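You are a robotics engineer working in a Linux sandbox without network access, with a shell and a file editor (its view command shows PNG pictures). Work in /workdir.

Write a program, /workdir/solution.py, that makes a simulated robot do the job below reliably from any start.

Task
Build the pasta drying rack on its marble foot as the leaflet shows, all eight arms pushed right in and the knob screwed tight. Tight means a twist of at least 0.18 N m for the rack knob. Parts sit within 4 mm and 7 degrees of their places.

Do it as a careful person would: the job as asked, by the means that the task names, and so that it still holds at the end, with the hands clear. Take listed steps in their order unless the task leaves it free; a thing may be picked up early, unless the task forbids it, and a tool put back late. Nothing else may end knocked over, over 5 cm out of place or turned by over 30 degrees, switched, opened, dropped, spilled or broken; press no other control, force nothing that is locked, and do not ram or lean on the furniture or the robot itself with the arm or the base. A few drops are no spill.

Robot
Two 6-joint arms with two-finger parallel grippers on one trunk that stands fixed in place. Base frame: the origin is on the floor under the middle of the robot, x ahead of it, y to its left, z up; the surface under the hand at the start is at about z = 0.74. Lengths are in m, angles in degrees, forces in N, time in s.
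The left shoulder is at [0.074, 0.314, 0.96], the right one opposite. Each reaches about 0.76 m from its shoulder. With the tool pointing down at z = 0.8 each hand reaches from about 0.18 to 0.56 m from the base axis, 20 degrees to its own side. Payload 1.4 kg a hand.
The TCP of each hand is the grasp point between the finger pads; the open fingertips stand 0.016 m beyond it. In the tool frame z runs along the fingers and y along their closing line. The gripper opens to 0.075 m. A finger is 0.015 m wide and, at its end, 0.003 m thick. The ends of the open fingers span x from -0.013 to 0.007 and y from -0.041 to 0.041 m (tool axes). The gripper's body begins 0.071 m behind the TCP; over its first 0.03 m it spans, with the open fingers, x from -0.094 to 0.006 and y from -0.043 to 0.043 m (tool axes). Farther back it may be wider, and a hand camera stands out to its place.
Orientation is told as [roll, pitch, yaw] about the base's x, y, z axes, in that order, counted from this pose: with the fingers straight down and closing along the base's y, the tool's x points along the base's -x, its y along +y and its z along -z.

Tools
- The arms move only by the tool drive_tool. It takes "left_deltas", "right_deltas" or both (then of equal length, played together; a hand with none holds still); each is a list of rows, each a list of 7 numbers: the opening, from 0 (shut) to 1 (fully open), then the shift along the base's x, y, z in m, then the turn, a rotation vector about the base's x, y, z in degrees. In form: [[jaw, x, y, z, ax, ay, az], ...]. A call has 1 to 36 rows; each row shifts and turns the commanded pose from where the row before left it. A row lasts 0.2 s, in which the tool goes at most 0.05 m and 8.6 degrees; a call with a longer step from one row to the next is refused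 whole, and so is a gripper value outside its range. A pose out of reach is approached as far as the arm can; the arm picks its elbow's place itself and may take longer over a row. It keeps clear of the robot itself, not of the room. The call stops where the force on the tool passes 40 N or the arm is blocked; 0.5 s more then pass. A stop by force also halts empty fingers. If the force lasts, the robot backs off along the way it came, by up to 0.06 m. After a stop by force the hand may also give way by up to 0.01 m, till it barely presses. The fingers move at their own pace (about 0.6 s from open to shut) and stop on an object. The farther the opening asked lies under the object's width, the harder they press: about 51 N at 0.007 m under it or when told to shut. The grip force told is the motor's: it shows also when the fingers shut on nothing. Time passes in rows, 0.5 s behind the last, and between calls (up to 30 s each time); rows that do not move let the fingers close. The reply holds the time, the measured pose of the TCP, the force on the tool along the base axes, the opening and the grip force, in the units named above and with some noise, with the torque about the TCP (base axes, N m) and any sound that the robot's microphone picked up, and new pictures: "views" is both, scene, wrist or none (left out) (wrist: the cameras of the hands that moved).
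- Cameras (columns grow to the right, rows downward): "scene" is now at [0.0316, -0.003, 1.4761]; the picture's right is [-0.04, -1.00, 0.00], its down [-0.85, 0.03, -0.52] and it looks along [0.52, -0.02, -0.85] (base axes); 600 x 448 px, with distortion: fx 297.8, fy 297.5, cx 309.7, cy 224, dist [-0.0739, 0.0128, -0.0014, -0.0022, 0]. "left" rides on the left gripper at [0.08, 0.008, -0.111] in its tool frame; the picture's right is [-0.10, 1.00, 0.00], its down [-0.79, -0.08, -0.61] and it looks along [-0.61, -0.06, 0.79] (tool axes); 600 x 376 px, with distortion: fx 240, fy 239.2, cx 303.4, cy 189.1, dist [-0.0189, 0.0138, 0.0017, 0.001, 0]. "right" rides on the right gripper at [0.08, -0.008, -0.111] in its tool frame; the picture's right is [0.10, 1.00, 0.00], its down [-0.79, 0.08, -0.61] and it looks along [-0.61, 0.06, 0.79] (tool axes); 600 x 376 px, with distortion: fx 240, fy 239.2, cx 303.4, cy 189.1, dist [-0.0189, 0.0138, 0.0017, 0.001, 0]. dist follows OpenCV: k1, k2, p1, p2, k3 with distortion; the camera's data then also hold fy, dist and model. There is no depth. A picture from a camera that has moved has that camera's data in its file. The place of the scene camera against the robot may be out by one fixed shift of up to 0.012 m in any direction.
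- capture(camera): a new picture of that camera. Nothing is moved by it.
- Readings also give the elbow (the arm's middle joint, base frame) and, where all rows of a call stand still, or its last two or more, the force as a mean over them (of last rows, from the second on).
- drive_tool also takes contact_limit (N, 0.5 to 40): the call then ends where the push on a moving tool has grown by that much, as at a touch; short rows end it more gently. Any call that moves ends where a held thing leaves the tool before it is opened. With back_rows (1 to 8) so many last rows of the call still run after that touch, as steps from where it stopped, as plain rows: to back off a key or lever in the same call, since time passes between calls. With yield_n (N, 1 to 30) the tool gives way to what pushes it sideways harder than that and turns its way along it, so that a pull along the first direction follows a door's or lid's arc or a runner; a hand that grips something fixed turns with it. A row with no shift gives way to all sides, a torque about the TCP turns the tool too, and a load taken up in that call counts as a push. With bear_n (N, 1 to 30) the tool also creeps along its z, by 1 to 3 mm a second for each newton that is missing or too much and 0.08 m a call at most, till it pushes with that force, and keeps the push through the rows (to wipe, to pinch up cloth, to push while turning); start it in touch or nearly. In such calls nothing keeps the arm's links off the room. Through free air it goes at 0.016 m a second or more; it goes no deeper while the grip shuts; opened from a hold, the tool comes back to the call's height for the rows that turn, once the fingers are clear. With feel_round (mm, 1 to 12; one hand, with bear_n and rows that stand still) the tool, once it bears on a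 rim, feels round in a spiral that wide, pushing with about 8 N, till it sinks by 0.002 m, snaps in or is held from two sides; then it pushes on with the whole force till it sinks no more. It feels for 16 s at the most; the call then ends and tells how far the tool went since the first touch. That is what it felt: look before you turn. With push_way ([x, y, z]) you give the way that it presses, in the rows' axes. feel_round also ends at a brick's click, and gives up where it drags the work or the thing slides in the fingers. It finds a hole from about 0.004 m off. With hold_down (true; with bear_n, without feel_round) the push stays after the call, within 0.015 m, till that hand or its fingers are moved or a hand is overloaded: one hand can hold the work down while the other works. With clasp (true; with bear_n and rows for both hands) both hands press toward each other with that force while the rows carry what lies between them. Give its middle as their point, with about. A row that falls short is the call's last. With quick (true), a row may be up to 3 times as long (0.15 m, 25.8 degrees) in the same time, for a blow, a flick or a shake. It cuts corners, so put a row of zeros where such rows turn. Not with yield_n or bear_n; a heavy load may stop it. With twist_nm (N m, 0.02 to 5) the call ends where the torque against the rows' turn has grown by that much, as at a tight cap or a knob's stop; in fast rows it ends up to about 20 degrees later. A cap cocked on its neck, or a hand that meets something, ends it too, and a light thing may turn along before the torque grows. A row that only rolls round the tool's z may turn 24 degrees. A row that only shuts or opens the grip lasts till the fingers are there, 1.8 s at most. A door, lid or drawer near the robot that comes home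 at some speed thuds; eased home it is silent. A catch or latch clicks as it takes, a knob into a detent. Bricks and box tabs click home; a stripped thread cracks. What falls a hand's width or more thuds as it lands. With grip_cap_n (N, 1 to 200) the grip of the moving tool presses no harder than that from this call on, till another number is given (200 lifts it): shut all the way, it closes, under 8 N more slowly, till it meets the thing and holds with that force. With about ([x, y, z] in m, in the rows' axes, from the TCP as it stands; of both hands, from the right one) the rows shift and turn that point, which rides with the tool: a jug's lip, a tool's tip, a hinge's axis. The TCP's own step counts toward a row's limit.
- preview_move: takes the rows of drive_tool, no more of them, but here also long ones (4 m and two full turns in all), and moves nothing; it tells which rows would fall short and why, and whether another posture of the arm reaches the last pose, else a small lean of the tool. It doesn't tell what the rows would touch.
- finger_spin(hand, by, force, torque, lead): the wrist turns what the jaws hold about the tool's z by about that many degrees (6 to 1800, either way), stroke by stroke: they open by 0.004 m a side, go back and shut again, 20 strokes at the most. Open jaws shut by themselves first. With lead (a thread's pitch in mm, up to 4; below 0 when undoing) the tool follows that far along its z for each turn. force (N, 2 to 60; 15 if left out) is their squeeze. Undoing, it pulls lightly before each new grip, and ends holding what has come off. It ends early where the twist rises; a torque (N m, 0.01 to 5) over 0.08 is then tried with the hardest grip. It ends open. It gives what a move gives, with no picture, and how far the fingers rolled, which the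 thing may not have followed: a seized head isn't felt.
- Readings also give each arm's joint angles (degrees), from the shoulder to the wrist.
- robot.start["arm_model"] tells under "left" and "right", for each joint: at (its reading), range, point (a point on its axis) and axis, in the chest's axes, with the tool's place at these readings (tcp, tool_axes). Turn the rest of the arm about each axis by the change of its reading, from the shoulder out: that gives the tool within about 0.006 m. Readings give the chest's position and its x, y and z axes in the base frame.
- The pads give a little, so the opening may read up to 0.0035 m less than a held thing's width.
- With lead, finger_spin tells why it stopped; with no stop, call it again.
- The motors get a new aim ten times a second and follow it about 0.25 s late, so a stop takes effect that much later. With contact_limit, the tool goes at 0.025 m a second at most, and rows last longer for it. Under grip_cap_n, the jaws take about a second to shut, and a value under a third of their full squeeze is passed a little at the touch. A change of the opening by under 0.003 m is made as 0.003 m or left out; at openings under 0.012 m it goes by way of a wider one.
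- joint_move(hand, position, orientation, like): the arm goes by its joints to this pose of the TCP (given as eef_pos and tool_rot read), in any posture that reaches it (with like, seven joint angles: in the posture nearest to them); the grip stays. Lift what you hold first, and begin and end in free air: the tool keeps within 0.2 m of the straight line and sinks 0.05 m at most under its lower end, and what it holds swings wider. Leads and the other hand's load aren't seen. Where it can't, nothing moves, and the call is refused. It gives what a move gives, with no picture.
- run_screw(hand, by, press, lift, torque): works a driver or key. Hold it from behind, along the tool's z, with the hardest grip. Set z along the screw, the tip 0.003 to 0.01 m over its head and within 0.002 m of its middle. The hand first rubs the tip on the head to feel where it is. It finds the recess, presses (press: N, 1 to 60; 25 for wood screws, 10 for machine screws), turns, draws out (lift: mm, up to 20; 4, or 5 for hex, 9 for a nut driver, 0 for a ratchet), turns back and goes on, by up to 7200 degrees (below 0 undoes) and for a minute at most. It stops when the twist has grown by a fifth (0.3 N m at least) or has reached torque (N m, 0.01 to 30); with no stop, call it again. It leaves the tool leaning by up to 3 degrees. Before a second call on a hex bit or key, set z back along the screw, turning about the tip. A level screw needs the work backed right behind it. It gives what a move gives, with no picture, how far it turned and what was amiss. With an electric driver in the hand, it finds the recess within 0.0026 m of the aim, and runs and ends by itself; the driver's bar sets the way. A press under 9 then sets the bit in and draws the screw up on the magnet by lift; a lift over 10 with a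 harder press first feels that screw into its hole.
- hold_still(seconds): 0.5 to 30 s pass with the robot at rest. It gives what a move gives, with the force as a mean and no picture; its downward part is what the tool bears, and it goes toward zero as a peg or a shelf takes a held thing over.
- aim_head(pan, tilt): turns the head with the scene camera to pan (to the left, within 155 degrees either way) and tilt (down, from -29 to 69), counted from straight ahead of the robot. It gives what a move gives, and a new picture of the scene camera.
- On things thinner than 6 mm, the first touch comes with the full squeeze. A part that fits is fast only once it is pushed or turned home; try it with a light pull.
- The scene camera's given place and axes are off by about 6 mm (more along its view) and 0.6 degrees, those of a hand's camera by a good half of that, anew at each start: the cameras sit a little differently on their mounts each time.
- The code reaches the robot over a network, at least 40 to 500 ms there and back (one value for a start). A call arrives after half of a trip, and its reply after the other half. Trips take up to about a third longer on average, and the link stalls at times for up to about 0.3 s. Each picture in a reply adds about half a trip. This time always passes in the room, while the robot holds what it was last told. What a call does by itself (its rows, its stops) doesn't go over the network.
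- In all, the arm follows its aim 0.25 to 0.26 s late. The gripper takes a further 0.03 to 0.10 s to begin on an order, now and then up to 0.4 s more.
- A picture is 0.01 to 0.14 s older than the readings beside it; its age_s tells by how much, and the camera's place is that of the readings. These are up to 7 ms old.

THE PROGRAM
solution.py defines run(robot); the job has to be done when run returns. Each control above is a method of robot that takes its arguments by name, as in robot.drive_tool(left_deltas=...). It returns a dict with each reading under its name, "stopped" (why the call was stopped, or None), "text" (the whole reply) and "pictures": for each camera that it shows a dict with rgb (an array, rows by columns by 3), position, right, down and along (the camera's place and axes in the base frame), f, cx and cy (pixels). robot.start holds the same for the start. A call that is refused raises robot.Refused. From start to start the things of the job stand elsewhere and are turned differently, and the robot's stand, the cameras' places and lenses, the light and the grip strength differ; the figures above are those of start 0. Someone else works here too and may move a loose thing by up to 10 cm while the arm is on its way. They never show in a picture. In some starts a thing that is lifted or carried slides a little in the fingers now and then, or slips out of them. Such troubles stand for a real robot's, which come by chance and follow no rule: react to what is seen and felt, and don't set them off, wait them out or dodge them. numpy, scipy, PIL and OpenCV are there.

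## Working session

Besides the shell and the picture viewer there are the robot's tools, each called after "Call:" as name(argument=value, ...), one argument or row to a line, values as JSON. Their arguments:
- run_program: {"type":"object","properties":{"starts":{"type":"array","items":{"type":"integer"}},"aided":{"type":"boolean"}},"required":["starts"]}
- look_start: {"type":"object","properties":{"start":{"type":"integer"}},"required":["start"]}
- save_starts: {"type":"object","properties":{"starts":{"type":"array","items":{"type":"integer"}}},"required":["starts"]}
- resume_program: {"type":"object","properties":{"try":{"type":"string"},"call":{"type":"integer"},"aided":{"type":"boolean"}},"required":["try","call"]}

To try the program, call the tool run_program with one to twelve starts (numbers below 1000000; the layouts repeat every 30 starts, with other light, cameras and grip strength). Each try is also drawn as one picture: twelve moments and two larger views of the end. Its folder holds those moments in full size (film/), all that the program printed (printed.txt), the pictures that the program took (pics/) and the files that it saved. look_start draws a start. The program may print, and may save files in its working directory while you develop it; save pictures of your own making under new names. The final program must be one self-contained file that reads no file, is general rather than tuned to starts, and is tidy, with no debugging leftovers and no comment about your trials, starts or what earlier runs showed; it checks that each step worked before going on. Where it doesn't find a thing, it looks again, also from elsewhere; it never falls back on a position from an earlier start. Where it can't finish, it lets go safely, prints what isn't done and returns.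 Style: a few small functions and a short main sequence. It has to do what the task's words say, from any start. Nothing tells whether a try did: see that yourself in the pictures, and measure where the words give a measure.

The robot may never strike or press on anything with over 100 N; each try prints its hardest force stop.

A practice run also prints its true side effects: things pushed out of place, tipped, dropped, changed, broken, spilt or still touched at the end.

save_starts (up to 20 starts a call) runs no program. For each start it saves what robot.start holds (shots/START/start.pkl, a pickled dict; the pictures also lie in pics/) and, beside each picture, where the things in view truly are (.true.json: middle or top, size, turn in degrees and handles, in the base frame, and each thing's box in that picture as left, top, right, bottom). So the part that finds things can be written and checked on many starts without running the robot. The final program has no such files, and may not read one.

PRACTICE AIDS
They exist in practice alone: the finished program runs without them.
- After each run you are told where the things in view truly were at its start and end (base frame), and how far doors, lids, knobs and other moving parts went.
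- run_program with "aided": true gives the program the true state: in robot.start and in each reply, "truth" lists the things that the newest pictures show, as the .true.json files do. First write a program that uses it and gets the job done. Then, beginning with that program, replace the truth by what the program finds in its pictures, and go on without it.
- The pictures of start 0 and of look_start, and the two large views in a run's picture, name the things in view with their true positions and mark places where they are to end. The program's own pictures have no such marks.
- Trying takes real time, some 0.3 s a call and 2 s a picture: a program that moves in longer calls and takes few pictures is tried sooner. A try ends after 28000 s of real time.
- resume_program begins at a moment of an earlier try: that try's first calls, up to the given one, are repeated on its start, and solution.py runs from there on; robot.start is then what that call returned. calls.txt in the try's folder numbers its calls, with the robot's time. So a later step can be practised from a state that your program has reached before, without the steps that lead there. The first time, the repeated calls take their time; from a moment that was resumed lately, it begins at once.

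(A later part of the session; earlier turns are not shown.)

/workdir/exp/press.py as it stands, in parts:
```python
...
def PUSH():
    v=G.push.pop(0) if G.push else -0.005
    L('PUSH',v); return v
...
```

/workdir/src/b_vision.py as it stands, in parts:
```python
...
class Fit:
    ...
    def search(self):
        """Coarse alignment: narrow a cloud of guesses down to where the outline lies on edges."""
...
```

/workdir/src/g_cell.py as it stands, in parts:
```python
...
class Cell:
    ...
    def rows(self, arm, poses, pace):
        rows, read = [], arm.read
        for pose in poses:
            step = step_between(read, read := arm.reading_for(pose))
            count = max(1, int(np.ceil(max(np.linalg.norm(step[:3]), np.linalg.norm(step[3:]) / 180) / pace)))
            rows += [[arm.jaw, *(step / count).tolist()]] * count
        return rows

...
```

Call:
run_program(
  starts=[1036,1042,1044,1043,1029,1031,1037,1038,1046,1048,1066,1073],
  aided=true,
)

```text
start 1036: the program ran to its end; ended at 1010 s after 556 calls; force stops 0; side effects: none; picture: runs/041_start1036/film.png
truly, at the start (base frame, m): marble foot middle [0.503, -0.001, 0.766], turned 104.0 degrees; rack post middle [0.508, -0.325, 0.772], turned -89.0 degrees; light hub middle [0.608, -0.221, 0.755], turned 52.0 degrees; rack arm middle [0.36, 0.231, 0.764], turned -91.0 degrees; rack arm middle [0.396, 0.23, 0.764], turned -91.0 degrees; rack arm middle [0.436, 0.229, 0.764], turned -91.0 degrees; rack arm middle [0.474, 0.228, 0.764], turned -91.0 degrees; dark hub middle [0.546, -0.469, 0.763], turned -89.0 degrees; rack arm middle [0.512, 0.227, 0.764], turned -91.0 degrees; rack arm middle [0.55, 0.227, 0.764], turned -91.0 degrees; rack arm middle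 [0.588, 0.226, 0.764], turned -91.0 degrees; rack arm middle [0.626, 0.225, 0.764], turned -91.0 degrees; wooden spacer middle [0.471, -0.398, 0.768], turned 105.0 degrees; wooden washer middle [0.471, -0.46, 0.76], turned 91.0 degrees; rack knob middle [0.389, -0.391, 0.763], turned 96.0 degrees; hub board middle [0.51, -0.4, 0.753], turned -89.0 degrees
truly, at the end (base frame, m): marble foot middle [0.456, -0.076, 0.766], turned 165.0 degrees; rack post middle [0.456, -0.076, 0.906], turned -15.0 degrees; light hub middle [0.456, -0.076, 0.942], turned 75.0 degrees; rack arm middle [0.367, -0.052, 0.939], turned -15.0 degrees; rack arm middle [0.48, 0.013, 0.939], turned -105.0 degrees; rack arm middle [0.535, -0.023, 1.008], turned -146.0 degrees; rack arm middle [0.509, -0.151, 1.009], turned 126.0 degrees; dark hub middle [0.456, -0.076, 1.012], turned 168.0 degrees; rack arm middle [0.38, -0.128, 1.009], turned 35.0 degrees; rack arm middle [0.403, 0.0, 1.009], turned -55.0 degrees; rack arm middle [0.587, 0.226, 0.764], turned -91.0 degrees; rack arm middle [0.625, 0.225, 0.764], turned -91.0 degrees; wooden spacer middle [0.457, -0.076, 0.977], turned 1.0 degrees; wooden washer middle [0.471, -0.46, 0.76], turned 91.0 degrees; rack knob middle [0.389, -0.391, 0.763], turned 96.0 degrees; hub board middle [0.51, -0.4, 0.753], turned -89.0 degrees
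done

start 1042: the program ran to its end; ended at 852 s after 517 calls; force stops 0; side effects: none; picture: runs/041_start1042/film.png
truly, at the start (base frame, m): marble foot middle [0.494, -0.05, 0.766], turned 89.0 degrees; rack post middle [0.445, -0.393, 0.772], turned -94.0 degrees; light hub middle [0.634, -0.273, 0.755], turned 21.0 degrees; rack arm middle [0.331, 0.232, 0.764], turned -105.0 degrees; rack arm middle [0.366, 0.223, 0.764], turned -105.0 degrees; rack arm middle [0.405, 0.212, 0.764], turned -105.0 degrees; rack arm middle [0.441, 0.202, 0.764], turned -105.0 degrees; dark hub middle [0.404, -0.456, 0.763], turned 179.0 degrees; rack arm middle [0.478, 0.192, 0.764], turned -105.0 degrees; rack arm middle [0.514, 0.182, 0.764], turned -105.0 degrees; rack arm middle [0.551, 0.172, 0.764], turned -105.0 degrees; rack arm middle [0.588, 0.161, 0.764], turned -105.0 degrees; wooden spacer middle [0.462, -0.305, 0.76], turned 28.0 degrees; wooden washer middle [0.396, -0.524, 0.76], turned 86.0 degrees; rack knob middle [0.329, -0.518, 0.763], turned 86.0 degrees; hub board middle [0.44, -0.468, 0.753], turned -94.0 degrees
truly, at the end (base frame, m): marble foot middle [0.451, -0.127, 0.766], turned 157.0 degrees; rack post middle [0.451, -0.128, 0.906], turned -23.0 degrees; light hub middle [0.451, -0.128, 0.942], turned 157.0 degrees; rack arm middle [0.366, -0.092, 0.939], turned 157.0 degrees; rack arm middle [0.487, -0.043, 0.939], turned 67.0 degrees; rack arm middle [0.536, -0.088, 1.008], turned 25.0 degrees; rack arm middle [0.493, -0.21, 1.009], turned -62.0 degrees; dark hub middle [0.451, -0.128, 1.012], turned 70.0 degrees; rack arm middle [0.366, -0.171, 1.008], turned -153.0 degrees; rack arm middle [0.412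, -0.045, 1.009], turned 116.0 degrees; rack arm middle [0.552, 0.171, 0.764], turned -105.0 degrees; rack arm middle [0.589, 0.161, 0.764], turned -105.0 degrees; wooden spacer middle [0.451, -0.128, 0.977], turned -87.0 degrees; wooden washer middle [0.396, -0.524, 0.76], turned 86.0 degrees; rack knob middle [0.329, -0.518, 0.763], turned 86.0 degrees; hub board middle [0.44, -0.468, 0.753], turned -94.0 degrees
done

start 1044: the program ran to its end; ended at 903 s after 555 calls; force stops 0; side effects: none; picture: runs/041_start1044/film.png
truly, at the start (base frame, m): marble foot middle [0.545, -0.059, 0.766], turned -51.0 degrees; rack post middle [0.515, -0.375, 0.772], turned -95.0 degrees; light hub middle [0.65, -0.521, 0.763], turned 151.0 degrees; rack arm middle [0.383, 0.22, 0.764], turned -93.0 degrees; rack arm middle [0.418, 0.218, 0.764], turned -93.0 degrees; rack arm middle [0.458, 0.216, 0.764], turned -93.0 degrees; rack arm middle [0.496, 0.213, 0.764], turned -93.0 degrees; dark hub middle [0.539, -0.523, 0.763], turned -95.0 degrees; rack arm middle [0.534, 0.211, 0.764], turned -93.0 degrees; rack arm middle [0.572, 0.209, 0.764], turned -93.0 degrees; rack arm middle [0.61, 0.207, 0.764], turned -93.0 degrees; rack arm middle [0.648, 0.205, 0.764], turned -93.0 degrees; wooden spacer middle [0.562, -0.288, 0.76], turned -143.0 degrees; wooden washer middle [0.465, -0.507, 0.76], turned 85.0 degrees; rack knob middle [0.37, -0.493, 0.763], turned -17.0 degrees; arm board middle [0.514, 0.212, 0.751], turned -93.0 degrees
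truly, at the end (base frame, m): marble foot middle [0.449, -0.106, 0.766], turned -19.0 degrees; rack post middle [0.45, -0.106, 0.906], turned -19.0 degrees; light hub middle [0.45, -0.106, 0.942], turned -109.0 degrees; rack arm middle [0.362, -0.076, 0.939], turned -19.0 degrees; rack arm middle [0.481, -0.019, 0.939], turned -110.0 degrees; rack arm middle [0.532, -0.06, 1.008], turned -151.0 degrees; rack arm middle [0.496, -0.186, 1.009], turned 121.0 degrees; dark hub middle [0.45, -0.106, 1.012], turned -107.0 degrees; rack arm middle [0.369, -0.151, 1.009], turned 29.0 degrees; rack arm middle [0.405, -0.026, 1.009], turned -61.0 degrees; rack arm middle [0.608, 0.207, 0.764], turned -93.0 degrees; rack arm middle [0.645, 0.205, 0.764], turned -93.0 degrees; wooden spacer middle [0.449, -0.107, 0.977], turned 133.0 degrees; wooden washer middle [0.465, -0.507, 0.76], turned 85.0 degrees; rack knob middle [0.37, -0.493, 0.763], turned -17.0 degrees; hub board middle [0.509, -0.45, 0.753], turned -95.0 degrees
done

start 1043: the program ran to its end; ended at 961 s after 538 calls; force stops 0; side effects: none; picture: runs/041_start1043/film.png
truly, at the start (base frame, m): marble foot middle [0.52, 0.066, 0.766], turned -92.0 degrees; rack post middle [0.492, -0.262, 0.772], turned -92.0 degrees; light hub middle [0.734, -0.188, 0.755], turned 7.0 degrees; rack arm middle [0.4, 0.397, 0.764], turned -111.0 degrees; rack arm middle [0.434, 0.384, 0.764], turned -111.0 degrees; rack arm middle [0.471, 0.37, 0.764], turned -111.0 degrees; rack arm middle [0.507, 0.356, 0.764], turned -111.0 degrees; dark hub middle [0.523, -0.408, 0.763], turned -92.0 degrees; rack arm middle [0.542, 0.343, 0.764], turned -111.0 degrees; rack arm middle [0.578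, 0.33, 0.764], turned -111.0 degrees; rack arm middle [0.613, 0.316, 0.764], turned -111.0 degrees; rack arm middle [0.649, 0.303, 0.764], turned -111.0 degrees; wooden spacer middle [0.498, -0.188, 0.76], turned 44.0 degrees; wooden washer middle [0.448, -0.396, 0.76], turned 88.0 degrees; rack knob middle [0.367, -0.417, 0.763], turned 159.0 degrees; arm board middle [0.523, 0.35, 0.751], turned -111.0 degrees
truly, at the end (base frame, m): marble foot middle [0.448, -0.035, 0.766], turned -16.0 degrees; rack post middle [0.448, -0.036, 0.906], turned -15.0 degrees; light hub middle [0.449, -0.036, 0.942], turned 74.0 degrees; rack arm middle [0.359, -0.013, 0.939], turned 166.0 degrees; rack arm middle [0.473, 0.053, 0.939], turned 75.0 degrees; rack arm middle [0.528, 0.013, 1.008], turned 32.0 degrees; rack arm middle [0.498, -0.114, 1.009], turned -57.0 degrees; dark hub middle [0.449, -0.036, 1.012], turned 165.0 degrees; rack arm middle [0.37, -0.084, 1.009], turned -148.0 degrees; rack arm middle [0.4, 0.042, 1.009], turned 123.0 degrees; rack arm middle [0.615, 0.316, 0.764], turned -111.0 degrees; rack arm middle [0.65, 0.302, 0.764], turned -111.0 degrees; wooden spacer middle [0.449, -0.036, 0.977], turned -91.0 degrees; wooden washer middle [0.448, -0.396, 0.76], turned 88.0 degrees; rack knob middle [0.367, -0.417, 0.763], turned 159.0 degrees
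done

start 1029: the program ran to its end; ended at 926 s after 570 calls; force stops 0; side effects: none; picture: runs/041_start1029/film.png
truly, at the start (base frame, m): marble foot middle [0.525, -0.034, 0.766], turned 117.0 degrees; rack post middle [0.477, -0.27, 0.772], turned -91.0 degrees; light hub middle [0.754, -0.356, 0.755], turned -80.0 degrees; rack arm middle [0.375, 0.183, 0.764], turned -77.0 degrees; rack arm middle [0.409, 0.191, 0.764], turned -77.0 degrees; rack arm middle [0.449, 0.2, 0.764], turned -77.0 degrees; rack arm middle [0.486, 0.209, 0.764], turned -77.0 degrees; dark hub middle [0.511, -0.415, 0.763], turned -91.0 degrees; rack arm middle [0.522, 0.218, 0.764], turned -77.0 degrees; rack arm middle [0.559, 0.227, 0.764], turned -77.0 degrees; rack arm middle [0.596, 0.235, 0.764], turned -77.0 degrees; rack arm middle [0.633, 0.244, 0.764], turned -77.0 degrees; wooden spacer middle [0.422, -0.328, 0.768], turned 129.0 degrees; wooden washer middle [0.436, -0.404, 0.76], turned 89.0 degrees; rack knob middle [0.333, -0.408, 0.763], turned 144.0 degrees; arm board middle [0.503, 0.213, 0.751], turned -77.0 degrees
truly, at the end (base frame, m): marble foot middle [0.447, -0.054, 0.766], turned 163.0 degrees; rack post middle [0.447, -0.054, 0.906], turned -17.0 degrees; light hub middle [0.448, -0.055, 0.942], turned -16.0 degrees; rack arm middle [0.358, -0.03, 0.939], turned -15.0 degrees; rack arm middle [0.472, 0.035, 0.939], turned -105.0 degrees; rack arm middle [0.526, -0.004, 1.009], turned -147.0 degrees; rack arm middle [0.498, -0.132, 1.009], turned 123.0 degrees; dark hub middle [0.448, -0.055, 1.012], turned -104.0 degrees; rack arm middle [0.369, -0.104, 1.009], turned 33.0 degrees; rack arm middle [0.399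, 0.024, 1.009], turned -57.0 degrees; rack arm middle [0.598, 0.235, 0.764], turned -77.0 degrees; rack arm middle [0.635, 0.244, 0.764], turned -77.0 degrees; wooden spacer middle [0.447, -0.055, 0.977], turned 55.0 degrees; wooden washer middle [0.436, -0.404, 0.76], turned 89.0 degrees; rack knob middle [0.333, -0.408, 0.763], turned 144.0 degrees; hub board middle [0.477, -0.345, 0.753], turned -91.0 degrees
done

start 1031: the program ran to its end; ended at 1092 s after 563 calls; force stops 0; side effects: none; picture: runs/041_start1031/film.png
truly, at the start (base frame, m): marble foot middle [0.561, -0.04, 0.766], turned -52.0 degrees; rack post middle [0.5, -0.255, 0.772], turned -90.0 degrees; light hub middle [0.753, -0.361, 0.755], turned -36.0 degrees; rack arm middle [0.368, 0.26, 0.764], turned -81.0 degrees; rack arm middle [0.403, 0.265, 0.764], turned -81.0 degrees; rack arm middle [0.443, 0.271, 0.764], turned -81.0 degrees; rack arm middle [0.481, 0.277, 0.764], turned -81.0 degrees; dark hub middle [0.535, -0.4, 0.763], turned -90.0 degrees; rack arm middle [0.518, 0.283, 0.764], turned -81.0 degrees; rack arm middle [0.556, 0.288, 0.764], turned -81.0 degrees; rack arm middle [0.593, 0.294, 0.764], turned -81.0 degrees; rack arm middle [0.631, 0.3, 0.764], turned -81.0 degrees; wooden spacer middle [0.479, -0.202, 0.764], turned -69.0 degrees; wooden washer middle [0.46, -0.39, 0.76], turned 90.0 degrees; rack knob middle [0.326, -0.341, 0.759], turned 5.0 degrees; hub board middle [0.5, -0.33, 0.753], turned -90.0 degrees
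truly, at the end (base frame, m): marble foot middle [0.447, -0.04, 0.766], turned -16.0 degrees; rack post middle [0.447, -0.041, 0.906], turned -16.0 degrees; light hub middle [0.447, -0.041, 0.942], turned 74.0 degrees; rack arm middle [0.358, -0.017, 0.939], turned -15.0 degrees; rack arm middle [0.473, 0.048, 0.939], turned -106.0 degrees; rack arm middle [0.529, 0.005, 1.008], turned -151.0 degrees; rack arm middle [0.496, -0.12, 1.009], turned 122.0 degrees; dark hub middle [0.447, -0.041, 1.012], turned 165.0 degrees; rack arm middle [0.368, -0.088, 1.009], turned 31.0 degrees; rack arm middle [0.4, 0.038, 1.009], turned -59.0 degrees; rack arm middle [0.595, 0.294, 0.764], turned -81.0 degrees; rack arm middle [0.63, 0.299, 0.764], turned -81.0 degrees; wooden spacer middle [0.447, -0.041, 0.977], turned 152.0 degrees; wooden washer middle [0.46, -0.39, 0.76], turned 90.0 degrees; rack knob middle [0.326, -0.341, 0.759], turned 4.0 degrees
done

start 1037: the program ran to its end; ended at 932 s after 514 calls; force stops 0; side effects: none; picture: runs/041_start1037/film.png
truly, at the start (base frame, m): marble foot middle [0.486, -0.157, 0.766], turned -55.0 degrees; rack post middle [0.5, -0.405, 0.772], turned -90.0 degrees; light hub middle [0.625, -0.56, 0.763], turned 50.0 degrees; rack arm middle [0.387, 0.131, 0.764], turned -92.0 degrees; rack arm middle [0.423, 0.13, 0.764], turned -92.0 degrees; rack arm middle [0.463, 0.128, 0.764], turned -92.0 degrees; rack arm middle [0.501, 0.126, 0.764], turned -92.0 degrees; dark hub middle [0.366, -0.571, 0.763], turned 82.0 degrees; rack arm middle [0.539, 0.125, 0.764], turned -92.0 degrees; rack arm middle [0.577, 0.123, 0.764], turned -92.0 degrees; rack arm middle [0.615, 0.121, 0.764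], turned -92.0 degrees; rack arm middle [0.653, 0.12, 0.764], turned -92.0 degrees; wooden spacer middle [0.52, -0.475, 0.768], turned -142.0 degrees; wooden washer middle [0.46, -0.54, 0.76], turned 90.0 degrees; rack knob middle [0.381, -0.335, 0.755], turned 57.0 degrees; hub board middle [0.5, -0.48, 0.753], turned -90.0 degrees
truly, at the end (base frame, m): marble foot middle [0.455, -0.122, 0.766], turned -22.0 degrees; rack post middle [0.455, -0.123, 0.906], turned -22.0 degrees; light hub middle [0.455, -0.123, 0.942], turned 159.0 degrees; rack arm middle [0.368, -0.09, 0.939], turned -20.0 degrees; rack arm middle [0.489, -0.037, 0.939], turned -112.0 degrees; rack arm middle [0.538, -0.08, 1.008], turned -152.0 degrees; rack arm middle [0.498, -0.204, 1.009], turned 119.0 degrees; dark hub middle [0.455, -0.123, 1.012], turned 71.0 degrees; rack arm middle [0.372, -0.164, 1.009], turned 26.0 degrees; rack arm middle [0.412, -0.041, 1.009], turned -62.0 degrees; rack arm middle [0.615, 0.121, 0.764], turned -92.0 degrees; rack arm middle [0.653, 0.12, 0.764], turned -92.0 degrees; wooden spacer middle [0.455, -0.123, 0.977], turned 170.0 degrees; wooden washer middle [0.46, -0.54, 0.76], turned 90.0 degrees; rack knob middle [0.381, -0.335, 0.755], turned 57.0 degrees; hub board middle [0.5, -0.48, 0.753], turned -90.0 degrees
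done

start 1038: the program ran to its end; ended at 1035 s after 580 calls; force stops 0; side effects: none; picture: runs/041_start1038/film.png
truly, at the start (base frame, m): marble foot middle [0.496, -0.022, 0.766], turned 18.0 degrees; rack post middle [0.487, -0.285, 0.772], turned -91.0 degrees; light hub middle [0.753, -0.282, 0.755], turned -92.0 degrees; rack arm middle [0.388, 0.309, 0.764], turned -101.0 degrees; rack arm middle [0.423, 0.302, 0.764], turned -101.0 degrees; rack arm middle [0.463, 0.295, 0.764], turned -101.0 degrees; rack arm middle [0.5, 0.288, 0.764], turned -101.0 degrees; dark hub middle [0.52, -0.431, 0.763], turned -91.0 degrees; rack arm middle [0.537, 0.281, 0.764], turned -101.0 degrees; rack arm middle [0.575, 0.274, 0.764], turned -101.0 degrees; rack arm middle [0.612, 0.267, 0.764], turned -101.0 degrees; rack arm middle [0.649, 0.26, 0.764], turned -101.0 degrees; wooden spacer middle [0.488, -0.348, 0.768], turned 101.0 degrees; wooden washer middle [0.445, -0.42, 0.76], turned 89.0 degrees; rack knob middle [0.333, -0.388, 0.763], turned -163.0 degrees; hub board middle [0.486, -0.36, 0.753], turned -91.0 degrees
truly, at the end (base frame, m): marble foot middle [0.456, -0.033, 0.766], turned 78.0 degrees; rack post middle [0.456, -0.033, 0.906], turned -12.0 degrees; light hub middle [0.456, -0.034, 0.942], turned -12.0 degrees; rack arm middle [0.365, -0.014, 0.939], turned 168.0 degrees; rack arm middle [0.475, 0.057, 0.939], turned 78.0 degrees; rack arm middle [0.53, 0.024, 1.008], turned 38.0 degrees; rack arm middle [0.514, -0.105, 1.009], turned -50.0 degrees; dark hub middle [0.456, -0.033, 1.012], turned 172.0 degrees; rack arm middle [0.382, -0.094, 1.008], turned -140.0 degrees; rack arm middle [0.398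, 0.038, 1.009], turned 129.0 degrees; rack arm middle [0.611, 0.267, 0.764], turned -101.0 degrees; rack arm middle [0.648, 0.26, 0.764], turned -101.0 degrees; wooden spacer middle [0.456, -0.034, 0.977], turned 31.0 degrees; wooden washer middle [0.445, -0.42, 0.76], turned 89.0 degrees; rack knob middle [0.333, -0.388, 0.763], turned -163.0 degrees; hub board middle [0.486, -0.36, 0.753], turned -91.0 degrees
done

start 1046: the program ran to its end; ended at 995 s after 610 calls; force stops 0; side effects: none; picture: runs/041_start1046/film.png
truly, at the start (base frame, m): marble foot middle [0.551, -0.082, 0.766], turned -103.0 degrees; rack post middle [0.452, -0.373, 0.772], turned -93.0 degrees; light hub middle [0.582, -0.46, 0.763], turned -93.0 degrees; rack arm middle [0.326, 0.23, 0.764], turned -90.0 degrees; rack arm middle [0.362, 0.23, 0.764], turned -90.0 degrees; rack arm middle [0.402, 0.23, 0.764], turned -90.0 degrees; rack arm middle [0.44, 0.23, 0.764], turned -90.0 degrees; dark hub middle [0.479, -0.519, 0.763], turned -93.0 degrees; rack arm middle [0.478, 0.23, 0.764], turned -90.0 degrees; rack arm middle [0.516, 0.23, 0.764], turned -90.0 degrees; rack arm middle [0.554, 0.231, 0.764], turned -90.0 degrees; rack arm middle [0.592, 0.231, 0.764], turned -90.0 degrees; wooden spacer middle [0.307, -0.292, 0.76], turned 154.0 degrees; wooden washer middle [0.405, -0.505, 0.76], turned 87.0 degrees; rack knob middle [0.345, -0.42, 0.763], turned -112.0 degrees; arm board middle [0.458, 0.23, 0.751], turned -90.0 degrees
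truly, at the end (base frame, m): marble foot middle [0.445, -0.096, 0.766], turned -19.0 degrees; rack post middle [0.445, -0.097, 0.906], turned -19.0 degrees; light hub middle [0.445, -0.097, 0.942], turned -20.0 degrees; rack arm middle [0.358, -0.067, 0.939], turned -19.0 degrees; rack arm middle [0.477, -0.01, 0.939], turned -110.0 degrees; rack arm middle [0.529, -0.053, 1.008], turned -152.0 degrees; rack arm middle [0.49, -0.179, 1.009], turned 119.0 degrees; dark hub middle [0.446, -0.097, 1.012], turned 161.0 degrees; rack arm middle [0.364, -0.142, 1.009], turned 29.0 degrees; rack arm middle [0.402, -0.016, 1.009], turned -62.0 degrees; rack arm middle [0.555, 0.23, 0.764], turned -90.0 degrees; rack arm middle [0.593, 0.23, 0.764], turned -90.0 degrees; wooden spacer middle [0.445, -0.097, 0.977], turned 50.0 degrees; wooden washer middle [0.405, -0.505, 0.76], turned 87.0 degrees; rack knob middle [0.345, -0.42, 0.763], turned -112.0 degrees; hub board middle [0.448, -0.448, 0.753], turned -93.0 degrees
done

start 1048: the program ran to its end; ended at 1009 s after 590 calls; force stops 0; side effects: none; picture: runs/041_start1048/film.png
truly, at the start (base frame, m): marble foot middle [0.495, -0.004, 0.766], turned -84.0 degrees; rack post middle [0.497, -0.326, 0.772], turned -94.0 degrees; light hub middle [0.774, -0.324, 0.755], turned -54.0 degrees; rack arm middle [0.375, 0.211, 0.764], turned -79.0 degrees; rack arm middle [0.41, 0.218, 0.764], turned -79.0 degrees; rack arm middle [0.45, 0.226, 0.764], turned -79.0 degrees; rack arm middle [0.487, 0.233, 0.764], turned -79.0 degrees; dark hub middle [0.523, -0.473, 0.763], turned -94.0 degrees; rack arm middle [0.524, 0.241, 0.764], turned -79.0 degrees; rack arm middle [0.562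, 0.248, 0.764], turned -79.0 degrees; rack arm middle [0.599, 0.256, 0.764], turned -79.0 degrees; rack arm middle [0.636, 0.263, 0.764], turned -79.0 degrees; wooden spacer middle [0.495, -0.246, 0.76], turned 174.0 degrees; wooden washer middle [0.448, -0.458, 0.76], turned 86.0 degrees; rack knob middle [0.351, -0.439, 0.763], turned 109.0 degrees; arm board middle [0.505, 0.237, 0.751], turned -79.0 degrees
truly, at the end (base frame, m): marble foot middle [0.447, -0.066, 0.766], turned -15.0 degrees; rack post middle [0.448, -0.066, 0.906], turned -15.0 degrees; light hub middle [0.448, -0.067, 0.942], turned 75.0 degrees; rack arm middle [0.358, -0.043, 0.939], turned -15.0 degrees; rack arm middle [0.469, 0.023, 0.939], turned -103.0 degrees; rack arm middle [0.527, -0.017, 1.009], turned -148.0 degrees; rack arm middle [0.499, -0.144, 1.009], turned 124.0 degrees; dark hub middle [0.448, -0.067, 1.012], turned 167.0 degrees; rack arm middle [0.37, -0.118, 1.009], turned 34.0 degrees; rack arm middle [0.397, 0.01, 1.009], turned -56.0 degrees; rack arm middle [0.6, 0.256, 0.764], turned -79.0 degrees; rack arm middle [0.637, 0.263, 0.764], turned -79.0 degrees; wooden spacer middle [0.448, -0.067, 0.977], turned 70.0 degrees; wooden washer middle [0.448, -0.458, 0.76], turned 86.0 degrees; rack knob middle [0.351, -0.439, 0.763], turned 109.0 degrees; hub board middle [0.492, -0.401, 0.753], turned -94.0 degrees
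done

start 1066: the program ran to its end; ended at 1114 s after 613 calls; force stops 0; side effects: none; picture: runs/041_start1066/film.png
truly, at the start (base frame, m): marble foot middle [0.503, -0.002, 0.766], turned 104.0 degrees; rack post middle [0.508, -0.325, 0.772], turned -89.0 degrees; light hub middle [0.608, -0.221, 0.755], turned 52.0 degrees; rack arm middle [0.36, 0.231, 0.764], turned -91.0 degrees; rack arm middle [0.396, 0.23, 0.764], turned -91.0 degrees; rack arm middle [0.436, 0.229, 0.764], turned -91.0 degrees; rack arm middle [0.474, 0.228, 0.764], turned -91.0 degrees; dark hub middle [0.546, -0.469, 0.763], turned -89.0 degrees; rack arm middle [0.512, 0.227, 0.764], turned -91.0 degrees; rack arm middle [0.55, 0.226, 0.764], turned -91.0 degrees; rack arm middle [0.588, 0.225, 0.764], turned -91.0 degrees; rack arm middle [0.626, 0.225, 0.764], turned -91.0 degrees; wooden spacer middle [0.471, -0.399, 0.768], turned 105.0 degrees; wooden washer middle [0.471, -0.461, 0.76], turned 91.0 degrees; rack knob middle [0.389, -0.391, 0.763], turned 96.0 degrees; hub board middle [0.51, -0.4, 0.753], turned -89.0 degrees
truly, at the end (base frame, m): marble foot middle [0.452, -0.074, 0.766], turned 163.0 degrees; rack post middle [0.452, -0.075, 0.906], turned -17.0 degrees; light hub middle [0.452, -0.075, 0.942], turned 73.0 degrees; rack arm middle [0.363, -0.049, 0.939], turned -16.0 degrees; rack arm middle [0.48, 0.014, 0.938], turned -107.0 degrees; rack arm middle [0.531, -0.026, 1.009], turned -148.0 degrees; rack arm middle [0.503, -0.152, 1.009], turned 124.0 degrees; dark hub middle [0.452, -0.075, 1.012], turned -104.0 degrees; rack arm middle [0.374, -0.124, 1.009], turned 32.0 degrees; rack arm middle [0.403, 0.003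, 1.009], turned -58.0 degrees; rack arm middle [0.588, 0.225, 0.764], turned -91.0 degrees; rack arm middle [0.626, 0.225, 0.764], turned -91.0 degrees; wooden spacer middle [0.452, -0.075, 0.977], turned -1.0 degrees; wooden washer middle [0.471, -0.461, 0.76], turned 91.0 degrees; rack knob middle [0.389, -0.391, 0.763], turned 96.0 degrees; hub board middle [0.51, -0.4, 0.753], turned -89.0 degrees
done

start 1073: the program ran to its end; ended at 1079 s after 570 calls; force stops 0; side effects: none; picture: runs/041_start1073/film.png
truly, at the start (base frame, m): marble foot middle [0.52, 0.066, 0.766], turned -92.0 degrees; rack post middle [0.492, -0.261, 0.772], turned -92.0 degrees; light hub middle [0.734, -0.188, 0.755], turned 7.0 degrees; rack arm middle [0.4, 0.397, 0.764], turned -111.0 degrees; rack arm middle [0.433, 0.384, 0.764], turned -111.0 degrees; rack arm middle [0.471, 0.37, 0.764], turned -111.0 degrees; rack arm middle [0.507, 0.357, 0.764], turned -111.0 degrees; dark hub middle [0.523, -0.407, 0.763], turned -92.0 degrees; rack arm middle [0.542, 0.343, 0.764], turned -111.0 degrees; rack arm middle [0.578, 0.33, 0.764], turned -111.0 degrees; rack arm middle [0.613, 0.316, 0.764], turned -111.0 degrees; rack arm middle [0.649, 0.303, 0.764], turned -111.0 degrees; wooden spacer middle [0.498, -0.188, 0.76], turned 44.0 degrees; wooden washer middle [0.448, -0.395, 0.76], turned 88.0 degrees; rack knob middle [0.367, -0.417, 0.763], turned 159.0 degrees; hub board middle [0.49, -0.336, 0.753], turned -92.0 degrees
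truly, at the end (base frame, m): marble foot middle [0.45, -0.029, 0.766], turned -16.0 degrees; rack post middle [0.45, -0.029, 0.906], turned -16.0 degrees; light hub middle [0.451, -0.03, 0.942], turned 74.0 degrees; rack arm middle [0.361, -0.006, 0.939], turned 166.0 degrees; rack arm middle [0.473, 0.06, 0.939], turned 76.0 degrees; rack arm middle [0.529, 0.019, 1.009], turned 32.0 degrees; rack arm middle [0.5, -0.108, 1.009], turned -57.0 degrees; dark hub middle [0.45, -0.03, 1.012], turned 165.0 degrees; rack arm middle [0.371, -0.077, 1.009], turned -149.0 degrees; rack arm middle [0.404, 0.051, 1.009], turned 120.0 degrees; rack arm middle [0.614, 0.316, 0.764], turned -111.0 degrees; rack arm middle [0.65, 0.303, 0.764], turned -111.0 degrees; wooden spacer middle [0.451, -0.03, 0.977], turned -91.0 degrees; wooden washer middle [0.448, -0.395, 0.76], turned 88.0 degrees; rack knob middle [0.367, -0.417, 0.763], turned 159.0 degrees
done
```

```bash
cd /workdir && cat > tmp/t3.py <<'E'
import glob,re,sys
for f in sorted(glob.glob('runs/%s_*/log.txt'%sys.argv[1])):
    last='';rows=[];step='';pend=None
    def cur():
        ds=re.findall(r'([ld])(-?\d+):([\d.]+)',last); k='d' if step in('7','12') else 'l'; tgt=125 if k=='d' else 167
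        c=[(abs((int(b)-tgt+180)%360-180),r) for a,b,r in ds if a==k]
        return min(c)[1] if c else '?'
    for l in open(f):
        if '=== step' in l: step=(l.split()+['']*3)[4]
        if 'DEPTH' in l:
            last=l
            if pend: rows.append('b'+cur()); pend=None
        if 'before release' in l: pend=1
        if '] PUSH' in l: rows.append('\n   %s P%+.0f'%(step,1000*float(l.split()[-1])))
        if '] pressed' in l: rows.append('press')
        if 'TROUBLE' in l: rows.append('T:'+l.split('(')[1][:40])
        if re.search(r'\] in (True|False|None)',l):
            rows.append('%s/%s%s'%(cur(),l.split('(')[1].split()[0],'' if ' True' in l else '!'))
        if 'TRUE' in l: rows.append('\n   '+' '.join(re.findall(r"'([ld] r[\d.]+)",l)))
    if rows: print(f[5:18],' '.join(rows))
E
python3 tmp/t3.py 041
```

```text
041_start1029 
   4 P+5 b96.8 97.4/2.4 press 93.2/0.7 
   4 P-8 b92.4 91.7/0.2 press 93.3/0.7 T:'the wooden spacer could not be lined up 
   7 P+5 b96.7 96.8/1.8 press 93.1/0.5 
   7 P-8 b91.6 92.5/0.2 press 92.9/-0.2 
   7 P+5 b96.3 96.4/2.0 press 92.3/-0.6 
   7 P-8 b92.4 91.9/-0.1 press 93.0/-0.2 
   l r93.5 l r93.2 d r93.2 d r91.9 d r93.0 d r93.0
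041_start1031 
   4 P+5 b96.2 96.8/2.9 press 92.0/0.3 
   4 P-8 b92.2 91.7/0.0 press 92.9/0.7 
   7 P+5 b97.1 97.7/1.8 press 93.1/0.5 
   7 P-8 b91.9 93.0/0.4 press 92.1/-0.1 
   7 P+5 b96.4 97.4/2.1 press 92.7/-0.7 
   7 P-8 b92.1 93.0/0.2 press 92.0/-0.2 
   l r92.2 l r92.8 d r94.1 d r93.0 d r92.0 d r92.0
041_start1036 
   4 P+5 b95.8 96.7/3.8 press 92.5/0.8 
   4 P-8 b92.3 92.5/1.3 press 92.5/0.7 
   7 P+5 b97.1 97.6/2.3 press 95.4/0.0 
   7 P-8 b92.8 92.5/0.6 press 92.9/-0.2 
   7 P+5 b96.4 96.0/2.2 press 93.2/-0.4 
   7 P-8 b91.6 92.1/0.2 press 92.7/-0.2 
   l r92.2 l r92.2 d r95.2 d r91.9 d r92.1 d r92.7
041_start1037 
   4 P+5 b96.6 96.4/1.8 press 92.3/-0.1 
   4 P-8 b91.7 91.9/0.2 press 92.8/0.4 
   7 P+5 b96.2 96.5/4.3 press 93.5/0.2 
   7 P-8 b91.9 92.1/0.6 press 92.1/0.1 
   7 P+5 b96.7 96.8/0.1 press 92.4/0.2 
   7 P-8 b92.2 91.3/0.5 press 92.6/0.2 
   l r93.1 l r92.5 d r93.6 d r91.8 d r92.6 d r92.6
041_start1038 
   4 P+5 b94.6 94.8/3.7 press 92.9/2.0 press 92.9/2.0 
   4 P-8 b92.2 92.4/1.5 press 93.1/2.2 press 93.3/1.3 
   7 P+5 b95.9 96.2/1.7 press 93.7/0.6 
   7 P-8 b92.6 92.3/0.5 press 91.8/0.4 
   7 P+5 b96.5 97.5/2.6 press 95.2/0.4 
   7 P-8 b92.5 91.9/0.6 press 91.7/0.3 
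   l r93.2 l r93.0 d r93.5 d r92.5 d r96.0 d r91.7
041_start1042 
   4 P+5 b95.9 95.6/0.6 press 92.4/-0.1 
   4 P-8 b92.2 92.4/0.2 press 92.4/-0.1 
   7 P+5 b95.5 96.0/1.4 press 93.7/0.2 
   7 P-8 b92.5 92.7/0.5 press 92.3/0.2 
   7 P+5 b96.1 97.4/1.4 press 94.6/0.3 
   7 P-8 b91.2 91.7/0.4 press 91.8/0.2 
   l r92.4 l r92.4 d r94.0 d r92.2 d r95.3 d r91.8
041_start1043 T:'the marble foot is not where it was') [ 
   4 P+5 b95.1 96.3/4.4 press 93.1/2.1 press 93.1/1.0 
   4 P-8 b92.1 92.0/1.8 press 92.0/1.2 
   7 P+5 b94.9 95.4/1.7 press 93.6/1.2 
   7 P-8 b91.9 91.6/1.1 press 92.5/0.0 
   7 P+5 b95.0 96.5/2.3 press 92.8/0.9 
   7 P-8 b91.8 92.2/0.8 press 92.2/1.0 
   l r92.9 l r92.2 d r93.0 d r92.2 d r92.5 d r92.2
041_start1044 T:'the marble foot is not where it was') [ 
   4 P+5 b96.4 96.7/1.6 press 92.1/0.1 
   4 P-8 b91.8 92.0/0.0 press 92.0/-0.1 
   7 P+5 b96.4 97.9/1.6 press 94.2/1.2 
   7 P-8 b92.6 91.9/0.7 press 92.0/0.0 
   7 P+5 b95.3 96.7/2.1 press 93.1/-0.3 
   7 P-8 b92.3 91.8/0.4 press 91.8/-0.1 
   l r93.0 l r92.4 d r94.1 d r92.3 d r92.7 d r91.8
041_start1046 
   4 P+5 b95.6 96.8/1.9 press 92.7/-0.1 
   4 P-8 b91.4 92.0/-0.1 press 92.0/-0.0 
   7 P+5 b96.2 97.3/2.4 press 93.9/0.6 
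   7 P-8 b92.6 92.3/0.9 press 91.9/2.0 press 93.2/2.4 press 92.8/2.4 
   7 P+5 b95.7 96.3/4.2 press 92.6/0.5 
   7 P-8 b92.3 91.4/0.9 press 92.2/2.4 press 93.1/2.8 press 92.2/3.0 92.2/1.8 press 92.2/2.9 press 92.2/3.3 press 92.2/2.6 
   l r92.1 l r92.7 d r94.0 d r93.1 d r93.6 d r92.2
041_start1048 
   4 P+5 b95.8 96.7/2.1 press 92.5/1.8 press 92.8/1.2 
   4 P-8 b91.8 92.0/1.4 press 92.2/2.0 press 93.0/2.2 press 92.9/2.2 
   7 P+5 b96.2 96.3/2.1 press 94.4/2.0 press 93.5/2.5 press 93.5/1.4 
   7 P-8 b91.8 92.9/0.4 press 92.9/-0.3 
   7 P+5 b95.4 96.4/4.2 press 95.0/3.6 press 93.2/2.1 
   7 P-8 b91.5 91.9/0.4 press 92.4/0.1 
   l r93.2 l r92.5 d r93.5 d r92.4 d r93.2 d r92.4
041_start1066 
   4 P+5 b95.5 95.8/4.4 press 92.2/2.8 press 93.2/2.8 press 92.2/1.7 
   4 P-8 b91.8 91.6/1.0 press 92.9/0.7 
   7 P+5 b95.7 96.2/1.2 press 93.9/3.4 press 92.6/2.1 
   7 P-8 b92.1 91.9/1.1 press 92.3/0.2 
   7 P+5 b95.3 95.4/1.7 press 92.2/-0.1 
   7 P-8 b91.8 91.9/0.7 press 92.2/0.3 
   l r92.8 l r93.4 d r93.0 d r92.4 d r92.2 d r92.2
041_start1073 
   4 P+5 b96.5 96.1/1.6 press 92.1/0.3 
   4 P-8 b91.5 91.7/2.4 press 91.7/2.3 press 93.3/0.9 
   7 P+5 b96.2 95.8/4.4 press 92.6/0.5 
   7 P-8 b92.3 92.4/0.9 press 93.3/0.1 
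   7 P+5 b96.3 96.4/4.0 press 93.2/4.0 press 91.8/0.2 
   7 P-8 b91.4 92.3/0.3 press 93.2/0.1 
   l r93.2 l r92.7 d r93.0 d r92.7 d r92.0 d r93.2
```

```bash
cd /workdir && for s in 1043 1044; do grep -B9 -A8 TROUBLE runs/041_start$s/log.txt | cut -c1-190; echo; done; grep -A14 "PUSH 0.005" runs/041_start1037/log.txt | tail -32 | cut -c1-200
```

```text
[5 23s] #29 left sees rack arm: True q0.86 n113 |x|0.7 step (-1.0 -1.3 1.7 | 0.3 0.1 0.1) est-true (8.5 7.3 -6.8) yaw -111.0 tilt 11
[5 23s] #30 left sees light hub: True q0.89 n95 |x|0.8 step (3.4 -0.3 -3.1 | 0.3 -0.4 0.1) est-true (10.8 -1.4 0.1) yaw 7.0 tilt 0
[6 28s]     L 19r (-26.1 15.6 -56.7 | -9.7 -17.0 0.3) -> (414.0 124.0 907.8) F[3.58, -2.06, 0.06] T[0.02, 0.05, -0.02] gap 0.075    
[7 28s] #31 left sees marble foot: True q0.92 n327 |x|0.6 step (0.1 -1.1 0.7 | -0.1 0.0 0.1) est-true (2.1 0.6 -0.0) yaw -92.0 tilt 0
[8 33s]     L 16r (-9.6 -82.7 -50.5 | 23.7 -17.0 19.4) -> (404.6 40.6 858.5) F[-0.95, 1.69, 1.08] T[-0.02, 0.0, -0.04] gap 0.075    
[9 33s] #32 left sees marble foot: True q0.84 n259 |x|1.4 step (0.6 -3.8 1.3 | -0.8 -0.4 -0.2) est-true (2.4 1.0 -0.0) yaw -92.0 tilt 0
[10 40s]     L 29r (69.1 138.6 2.3 | -54.2 26.6 -33.1) -> (473.4 180.2 859.3) F[-0.24, -0.23, -0.98] T[0.04, -0.02, 0.01] gap 0.075    
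[11 40s] #33 left sees marble foot: False q0.25 n339 |x|3.6 step (0.6 -1.5 12.0 | -0.8 -1.1 -0.1) est-true (-46.6 30.0 -0.0) yaw -93.0 tilt 0
[12 40s] #34 left sees marble foot: False q0.37 n340 |x|3.2 step (15.0 -6.5 8.0 | -0.3 -0.3 -0.8) est-true (-46.6 30.0 -0.0) yaw -93.0 tilt 0
[12 40s] TROUBLE Lost('the marble foot is not where it was') ['learn_arms', 'confirm']
[13 47s]     L 26r (-282.0 380.0 127.4 | 22.3 40.5 88.3) -> (192.3 559.2 986.4) F[0.2, 0.23, -1.72] T[0.02, -0.03, 0.06] gap 0.075    
[14 48s]    aim_head  {'pan': -8, 'tilt': 56}  
[15 56s]     L 36r (246.4 -450.0 -25.1 | 1.9 -8.3 -76.6) -> (437.9 108.7 962.6) F[-5.05, 1.9, -1.92] T[-0.03, -0.02, -0.06] gap 0.075    
[16 56s] #35 left sees marble foot: False q0.38 n369 |x|5.0 step (24.1 -22.8 4.3 | -0.6 -0.5 -1.6) est-true (-46.6 30.0 -0.0) yaw -93.0 tilt 0
[16 56s] #36 left sees rack post: True q0.86 n265 |x|0.5 step (-1.9 0.2 -0.1 | 0.1 0.2 -0.1) est-true (5.1 -3.7 0.4) yaw -92.0 tilt 90
[16 56s] #37 left sees rack knob: True q1.00 n40 |x|0.5 step (0.4 0.3 0.3 | -0.9 0.1 -0.5) est-true (7.2 -9.1 0.1) yaw 159.0 tilt 0
[16 56s] #38 left sees rack arm: None q0.00 n0 |x|0.0 step (0.0 0.0 0.0 | 0.0 0.0 0.0) est-true (3.0 8.1 -9.6) yaw -111.0 tilt 11
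[16 56s] #39 left sees rack arm: None q0.00 n0 |x|0.0 step (0.0 0.0 0.0 | 0.0 0.0 0.0) est-true (3.3 8.1 -9.4) yaw -111.0 tilt 11

[6 25s] #27 left sees rack arm: None q0.50 n10 |x|0.7 step (-0.3 1.9 0.5 | -0.3 0.1 -0.3) est-true (7.9 5.7 -5.9) yaw -93.0 tilt 11
[6 25s] #28 left sees light hub: True q0.84 n102 |x|0.8 step (-0.8 0.1 -0.6 | 0.1 0.1 0.7) est-true (11.7 -4.9 -5.8) yaw 151.0 tilt 0
[7 31s]     L 22r (-27.1 24.1 -68.5 | -9.0 -12.5 0.8) -> (446.0 25.5 893.9) F[3.88, -3.06, -0.35] T[-0.02, 0.01, 0.01] gap 0.0751    
[8 31s] #29 left sees marble foot: True q0.71 n302 |x|1.5 step (1.2 -0.5 -3.1 | 0.3 0.5 0.3) est-true (4.4 2.9 0.0) yaw -51.0 tilt 0
[9 35s]     L 15r (-16.9 -77.7 -45.2 | 22.2 -23.1 17.6) -> (428.7 -52.7 850.6) F[-2.58, 6.23, 0.88] T[-0.01, 0.02, -0.03] gap 0.0751    
[10 35s] #30 left sees marble foot: True q0.67 n328 |x|2.3 step (-1.1 -5.2 4.9 | -0.4 -0.5 -0.4) est-true (4.8 3.0 -0.0) yaw -51.0 tilt 0
[11 42s]     L 28r (85.4 116.3 -1.8 | -50.3 38.5 -33.2) -> (515.1 63.8 848.8) F[-2.96, 0.5, 0.64] T[0.02, 0.01, 0.03] gap 0.0751    
[12 42s] #31 left sees marble foot: False q0.20 n327 |x|1.7 step (-0.1 -0.9 5.5 | -0.5 -0.2 -0.1) est-true (21.8 94.0 -0.0) yaw -51.0 tilt 0
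[13 42s] #32 left sees marble foot: False q0.23 n321 |x|1.3 step (1.8 -4.1 4.9 | -0.6 0.3 -0.1) est-true (21.8 94.0 -0.0) yaw -51.0 tilt 0
[13 42s] TROUBLE Lost('the marble foot is not where it was') ['learn_arms', 'confirm']
[14 49s]     L 32r (-328.9 486.6 137.3 | 26.1 37.5 95.2) -> (185.8 551.1 985.5) F[1.79, 3.04, 1.42] T[-0.04, 0.03, 0.01] gap 0.0751    
[15 50s]    aim_head  {'pan': -8, 'tilt': 56}  
[15 50s] found rack arm 1.55 est-true (2.9 3.8 -5.8) yaw -93.0 tilt 11
[15 50s] #33 scene sees rack arm: False q0.52 n54 |x|2.0 step (23.3 -8.8 15.3 | -0.5 -0.8 -0.3) est-true (2.9 3.8 -5.8) yaw -93.0 tilt 11
[16 59s]     L 36r (299.4 -501.2 -26.4 | 1.8 -7.8 -81.6) -> (483.9 51.3 960.2) F[-4.9, 2.9, -2.1] T[-0.01, 0.06, -0.02] gap 0.0751    
[17 60s]     L 4r (-16.9 -43.1 -4.7 | -0.4 -0.4 -4.5) -> (467.4 6.1 953.9) F[-4.65, 3.33, -2.59] T[0.07, 0.07, 0.05] gap 0.0751    
[18 60s] #34 left sees marble foot: False q0.13 n342 |x|0.9 step (-1.3 -6.4 0.3 | -0.1 -0.0 0.4) est-true (21.8 94.0 -0.0) yaw -51.0 tilt 0
[18 60s] #35 left sees rack knob: True q1.00 n36 |x|0.4 step (-1.1 0.5 0.4 | -0.8 0.2 0.1) est-true (6.3 -2.7 -0.1) yaw -17.0 tilt 0

--
[322 614s] PUSH 0.005
[323 616s]     L 3r (0.1 0.8 0.1 | -0.2 -0.2 -0.2) -> (411.5 -10.2 1023.0) F[0.92, 0.19, 0.23] T[-0.03, -0.02, -0.01] gap 0.0106    
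[323 616s] before release
[324 616s] DEPTH d111:96.2 l-113:93.3 l156:92.2 [('marble', 66.0, 0), ('light ', -114.0, 0), ('dark h', 156.0, 0)]
[325 617s]     L 1r (0.0 0.0 0.0 | 0.0 0.0 0.0) -> (410.9 -9.4 1022.9) F[0.95, -1.04, -0.05] T[-0.02, -0.02, 0.02] gap 0.0296    
[326 619s]     L 7r (-14.6 40.4 41.9 | 0.1 -0.0 0.0) -> (397.3 30.7 1064.7) F[0.01, -0.89, -1.8] T[-0.04, -0.02, 0.03] gap 0.0296    
[327 619s] DEPTH d111:96.5 l-113:92.4 l155:92.7 [('marble', 66.0, 0), ('light ', -114.0, 0), ('dark h', 156.0, 2)]
[327 619s] #469 right sees dark hub: True q0.85 n204 |x|1.3 step (0.2 0.2 0.2 | -1.1 -0.7 0.2) est-true (-3.4 2.0 0.6) yaw 156.0 tilt 2
[327 619s] #470 right sees rack arm: True q0.92 n101 |x|1.0 step (0.2 -0.2 -1.7 | -1.2 -0.5 0.0) est-true (-1.3 -2.3 1.1) yaw -69.0 tilt 12
[327 619s] #471 right sees rack arm: True q0.83 n23 |x|1.4 step (-2.1 2.9 0.2 | 0.2 0.1 0.3) est-true (-3.5 0.7 1.3) yaw -69.0 tilt 12
[328 619s] #472 left sees dark hub: True q0.82 n110 |x|1.1 step (1.4 0.7 0.9 | -0.2 -0.2 -0.0) est-true (-3.1 2.1 0.5) yaw 156.0 tilt 2
[328 619s] #473 left sees rack arm: True q0.62 n78 |x|0.9 step (0.4 1.4 -0.4 | -0.2 -0.1 -0.2) est-true (-2.9 2.1 0.8) yaw -69.0 tilt 12
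[328 619s] in True (4.3 0.4 5.0)
[329 622s]     L 5r (-11.9 32.7 -20.6 | -1.3 -1.3 -0.3) -> (383.9 63.1 1043.6) F[3.35, -2.02, 1.97] T[0.05, 0.07, 0.05] gap 0.0296    
[330 623s]     L 1r (0.0 0.0 0.0 | 0.0 0.0 0.0) -> (383.6 63.4 1043.5) F[3.31, -1.72, 1.99] T[0.06, 0.01, 0.03] gap 0.0034    
--
[442 801s] PUSH 0.005
[443 804s]     L 7r (2.9 3.9 -0.2 | -0.3 -0.0 -2.2) -> (400.7 -11.3 1025.1) F[-2.53, 0.61, -0.63] T[0.0, -0.04, 0.04] gap 0.0106    
[443 804s] before release
[444 804s] DEPTH d-154:92.3 d-66:94.2 d114:96.7 l-22:92.0 l69:92.2 [('marble', -114.0, 0), ('light ', 68.0, 0), ('dark h', -21.0, 1)]
[445 806s]     L 1r (0.0 0.0 0.0 | 0.0 0.0 0.0) -> (401.1 -10.9 1025.1) F[-3.37, 1.76, -1.73] T[0.04, -0.01, -0.01] gap 0.0296    
[446 808s]     L 7r (-16.9 38.2 43.1 | 0.1 -0.0 0.0) -> (383.7 26.2 1066.8) F[0.27, -0.76, -2.24] T[-0.02, -0.05, 0.06] gap 0.0296    
[447 808s] DEPTH d-154:92.2 d-66:94.1 d114:96.8 l-22:92.0 l69:92.2 [('marble', -114.0, 0), ('light ', 68.0, 0), ('dark h', -21.0, 0)]
[447 808s] #652 right sees dark hub: True q0.91 n188 |x|0.3 step (-0.5 -0.0 -0.0 | -0.2 0.1 0.1) est-true (-3.5 1.6 1.4) yaw -21.0 tilt 0
[447 808s] #653 right sees rack arm: True q0.99 n100 |x|0.7 step (-1.9 -0.7 0.2 | 0.1 0.0 1.5) est-true (-2.8 -3.2 2.5) yaw -66.0 tilt 12
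[447 808s] #654 right sees rack arm: True q0.94 n23 |x|0.1 step (-0.1 0.1 -0.0 | -0.0 -0.0 -0.0) est-true (-2.8 -3.1 2.5) yaw -66.0 tilt 12
[448 808s] #655 left sees dark hub: True q0.85 n110 |x|1.3 step (2.3 1.2 0.2 | 0.0 -0.1 0.2) est-true (-3.1 1.9 1.2) yaw -21.0 tilt 0
[448 808s] #656 left sees rack arm: False q0.33 n73 |x|1.4 step (-0.8 -1.5 0.3 | 0.2 0.2 0.6) est-true (-2.5 -2.8 2.4) yaw -66.0 tilt 12
[448 808s] in True (0.1 1.9 3.6)
[449 810s]     L 5r (-15.2 27.3 -14.2 | -1.6 -0.5 0.1) -> (367.9 53.9 1052.9) F[2.95, -2.44, 2.46] T[0.03, 0.04, 0.04] gap 0.0296    
[450 812s]     L 1r (0.0 0.0 0.0 | 0.0 0.0 0.0) -> (367.1 53.9 1053.3) F[3.06, -1.38, 1.6] T[0.0, 0.01, -0.01] gap 0.003    
```

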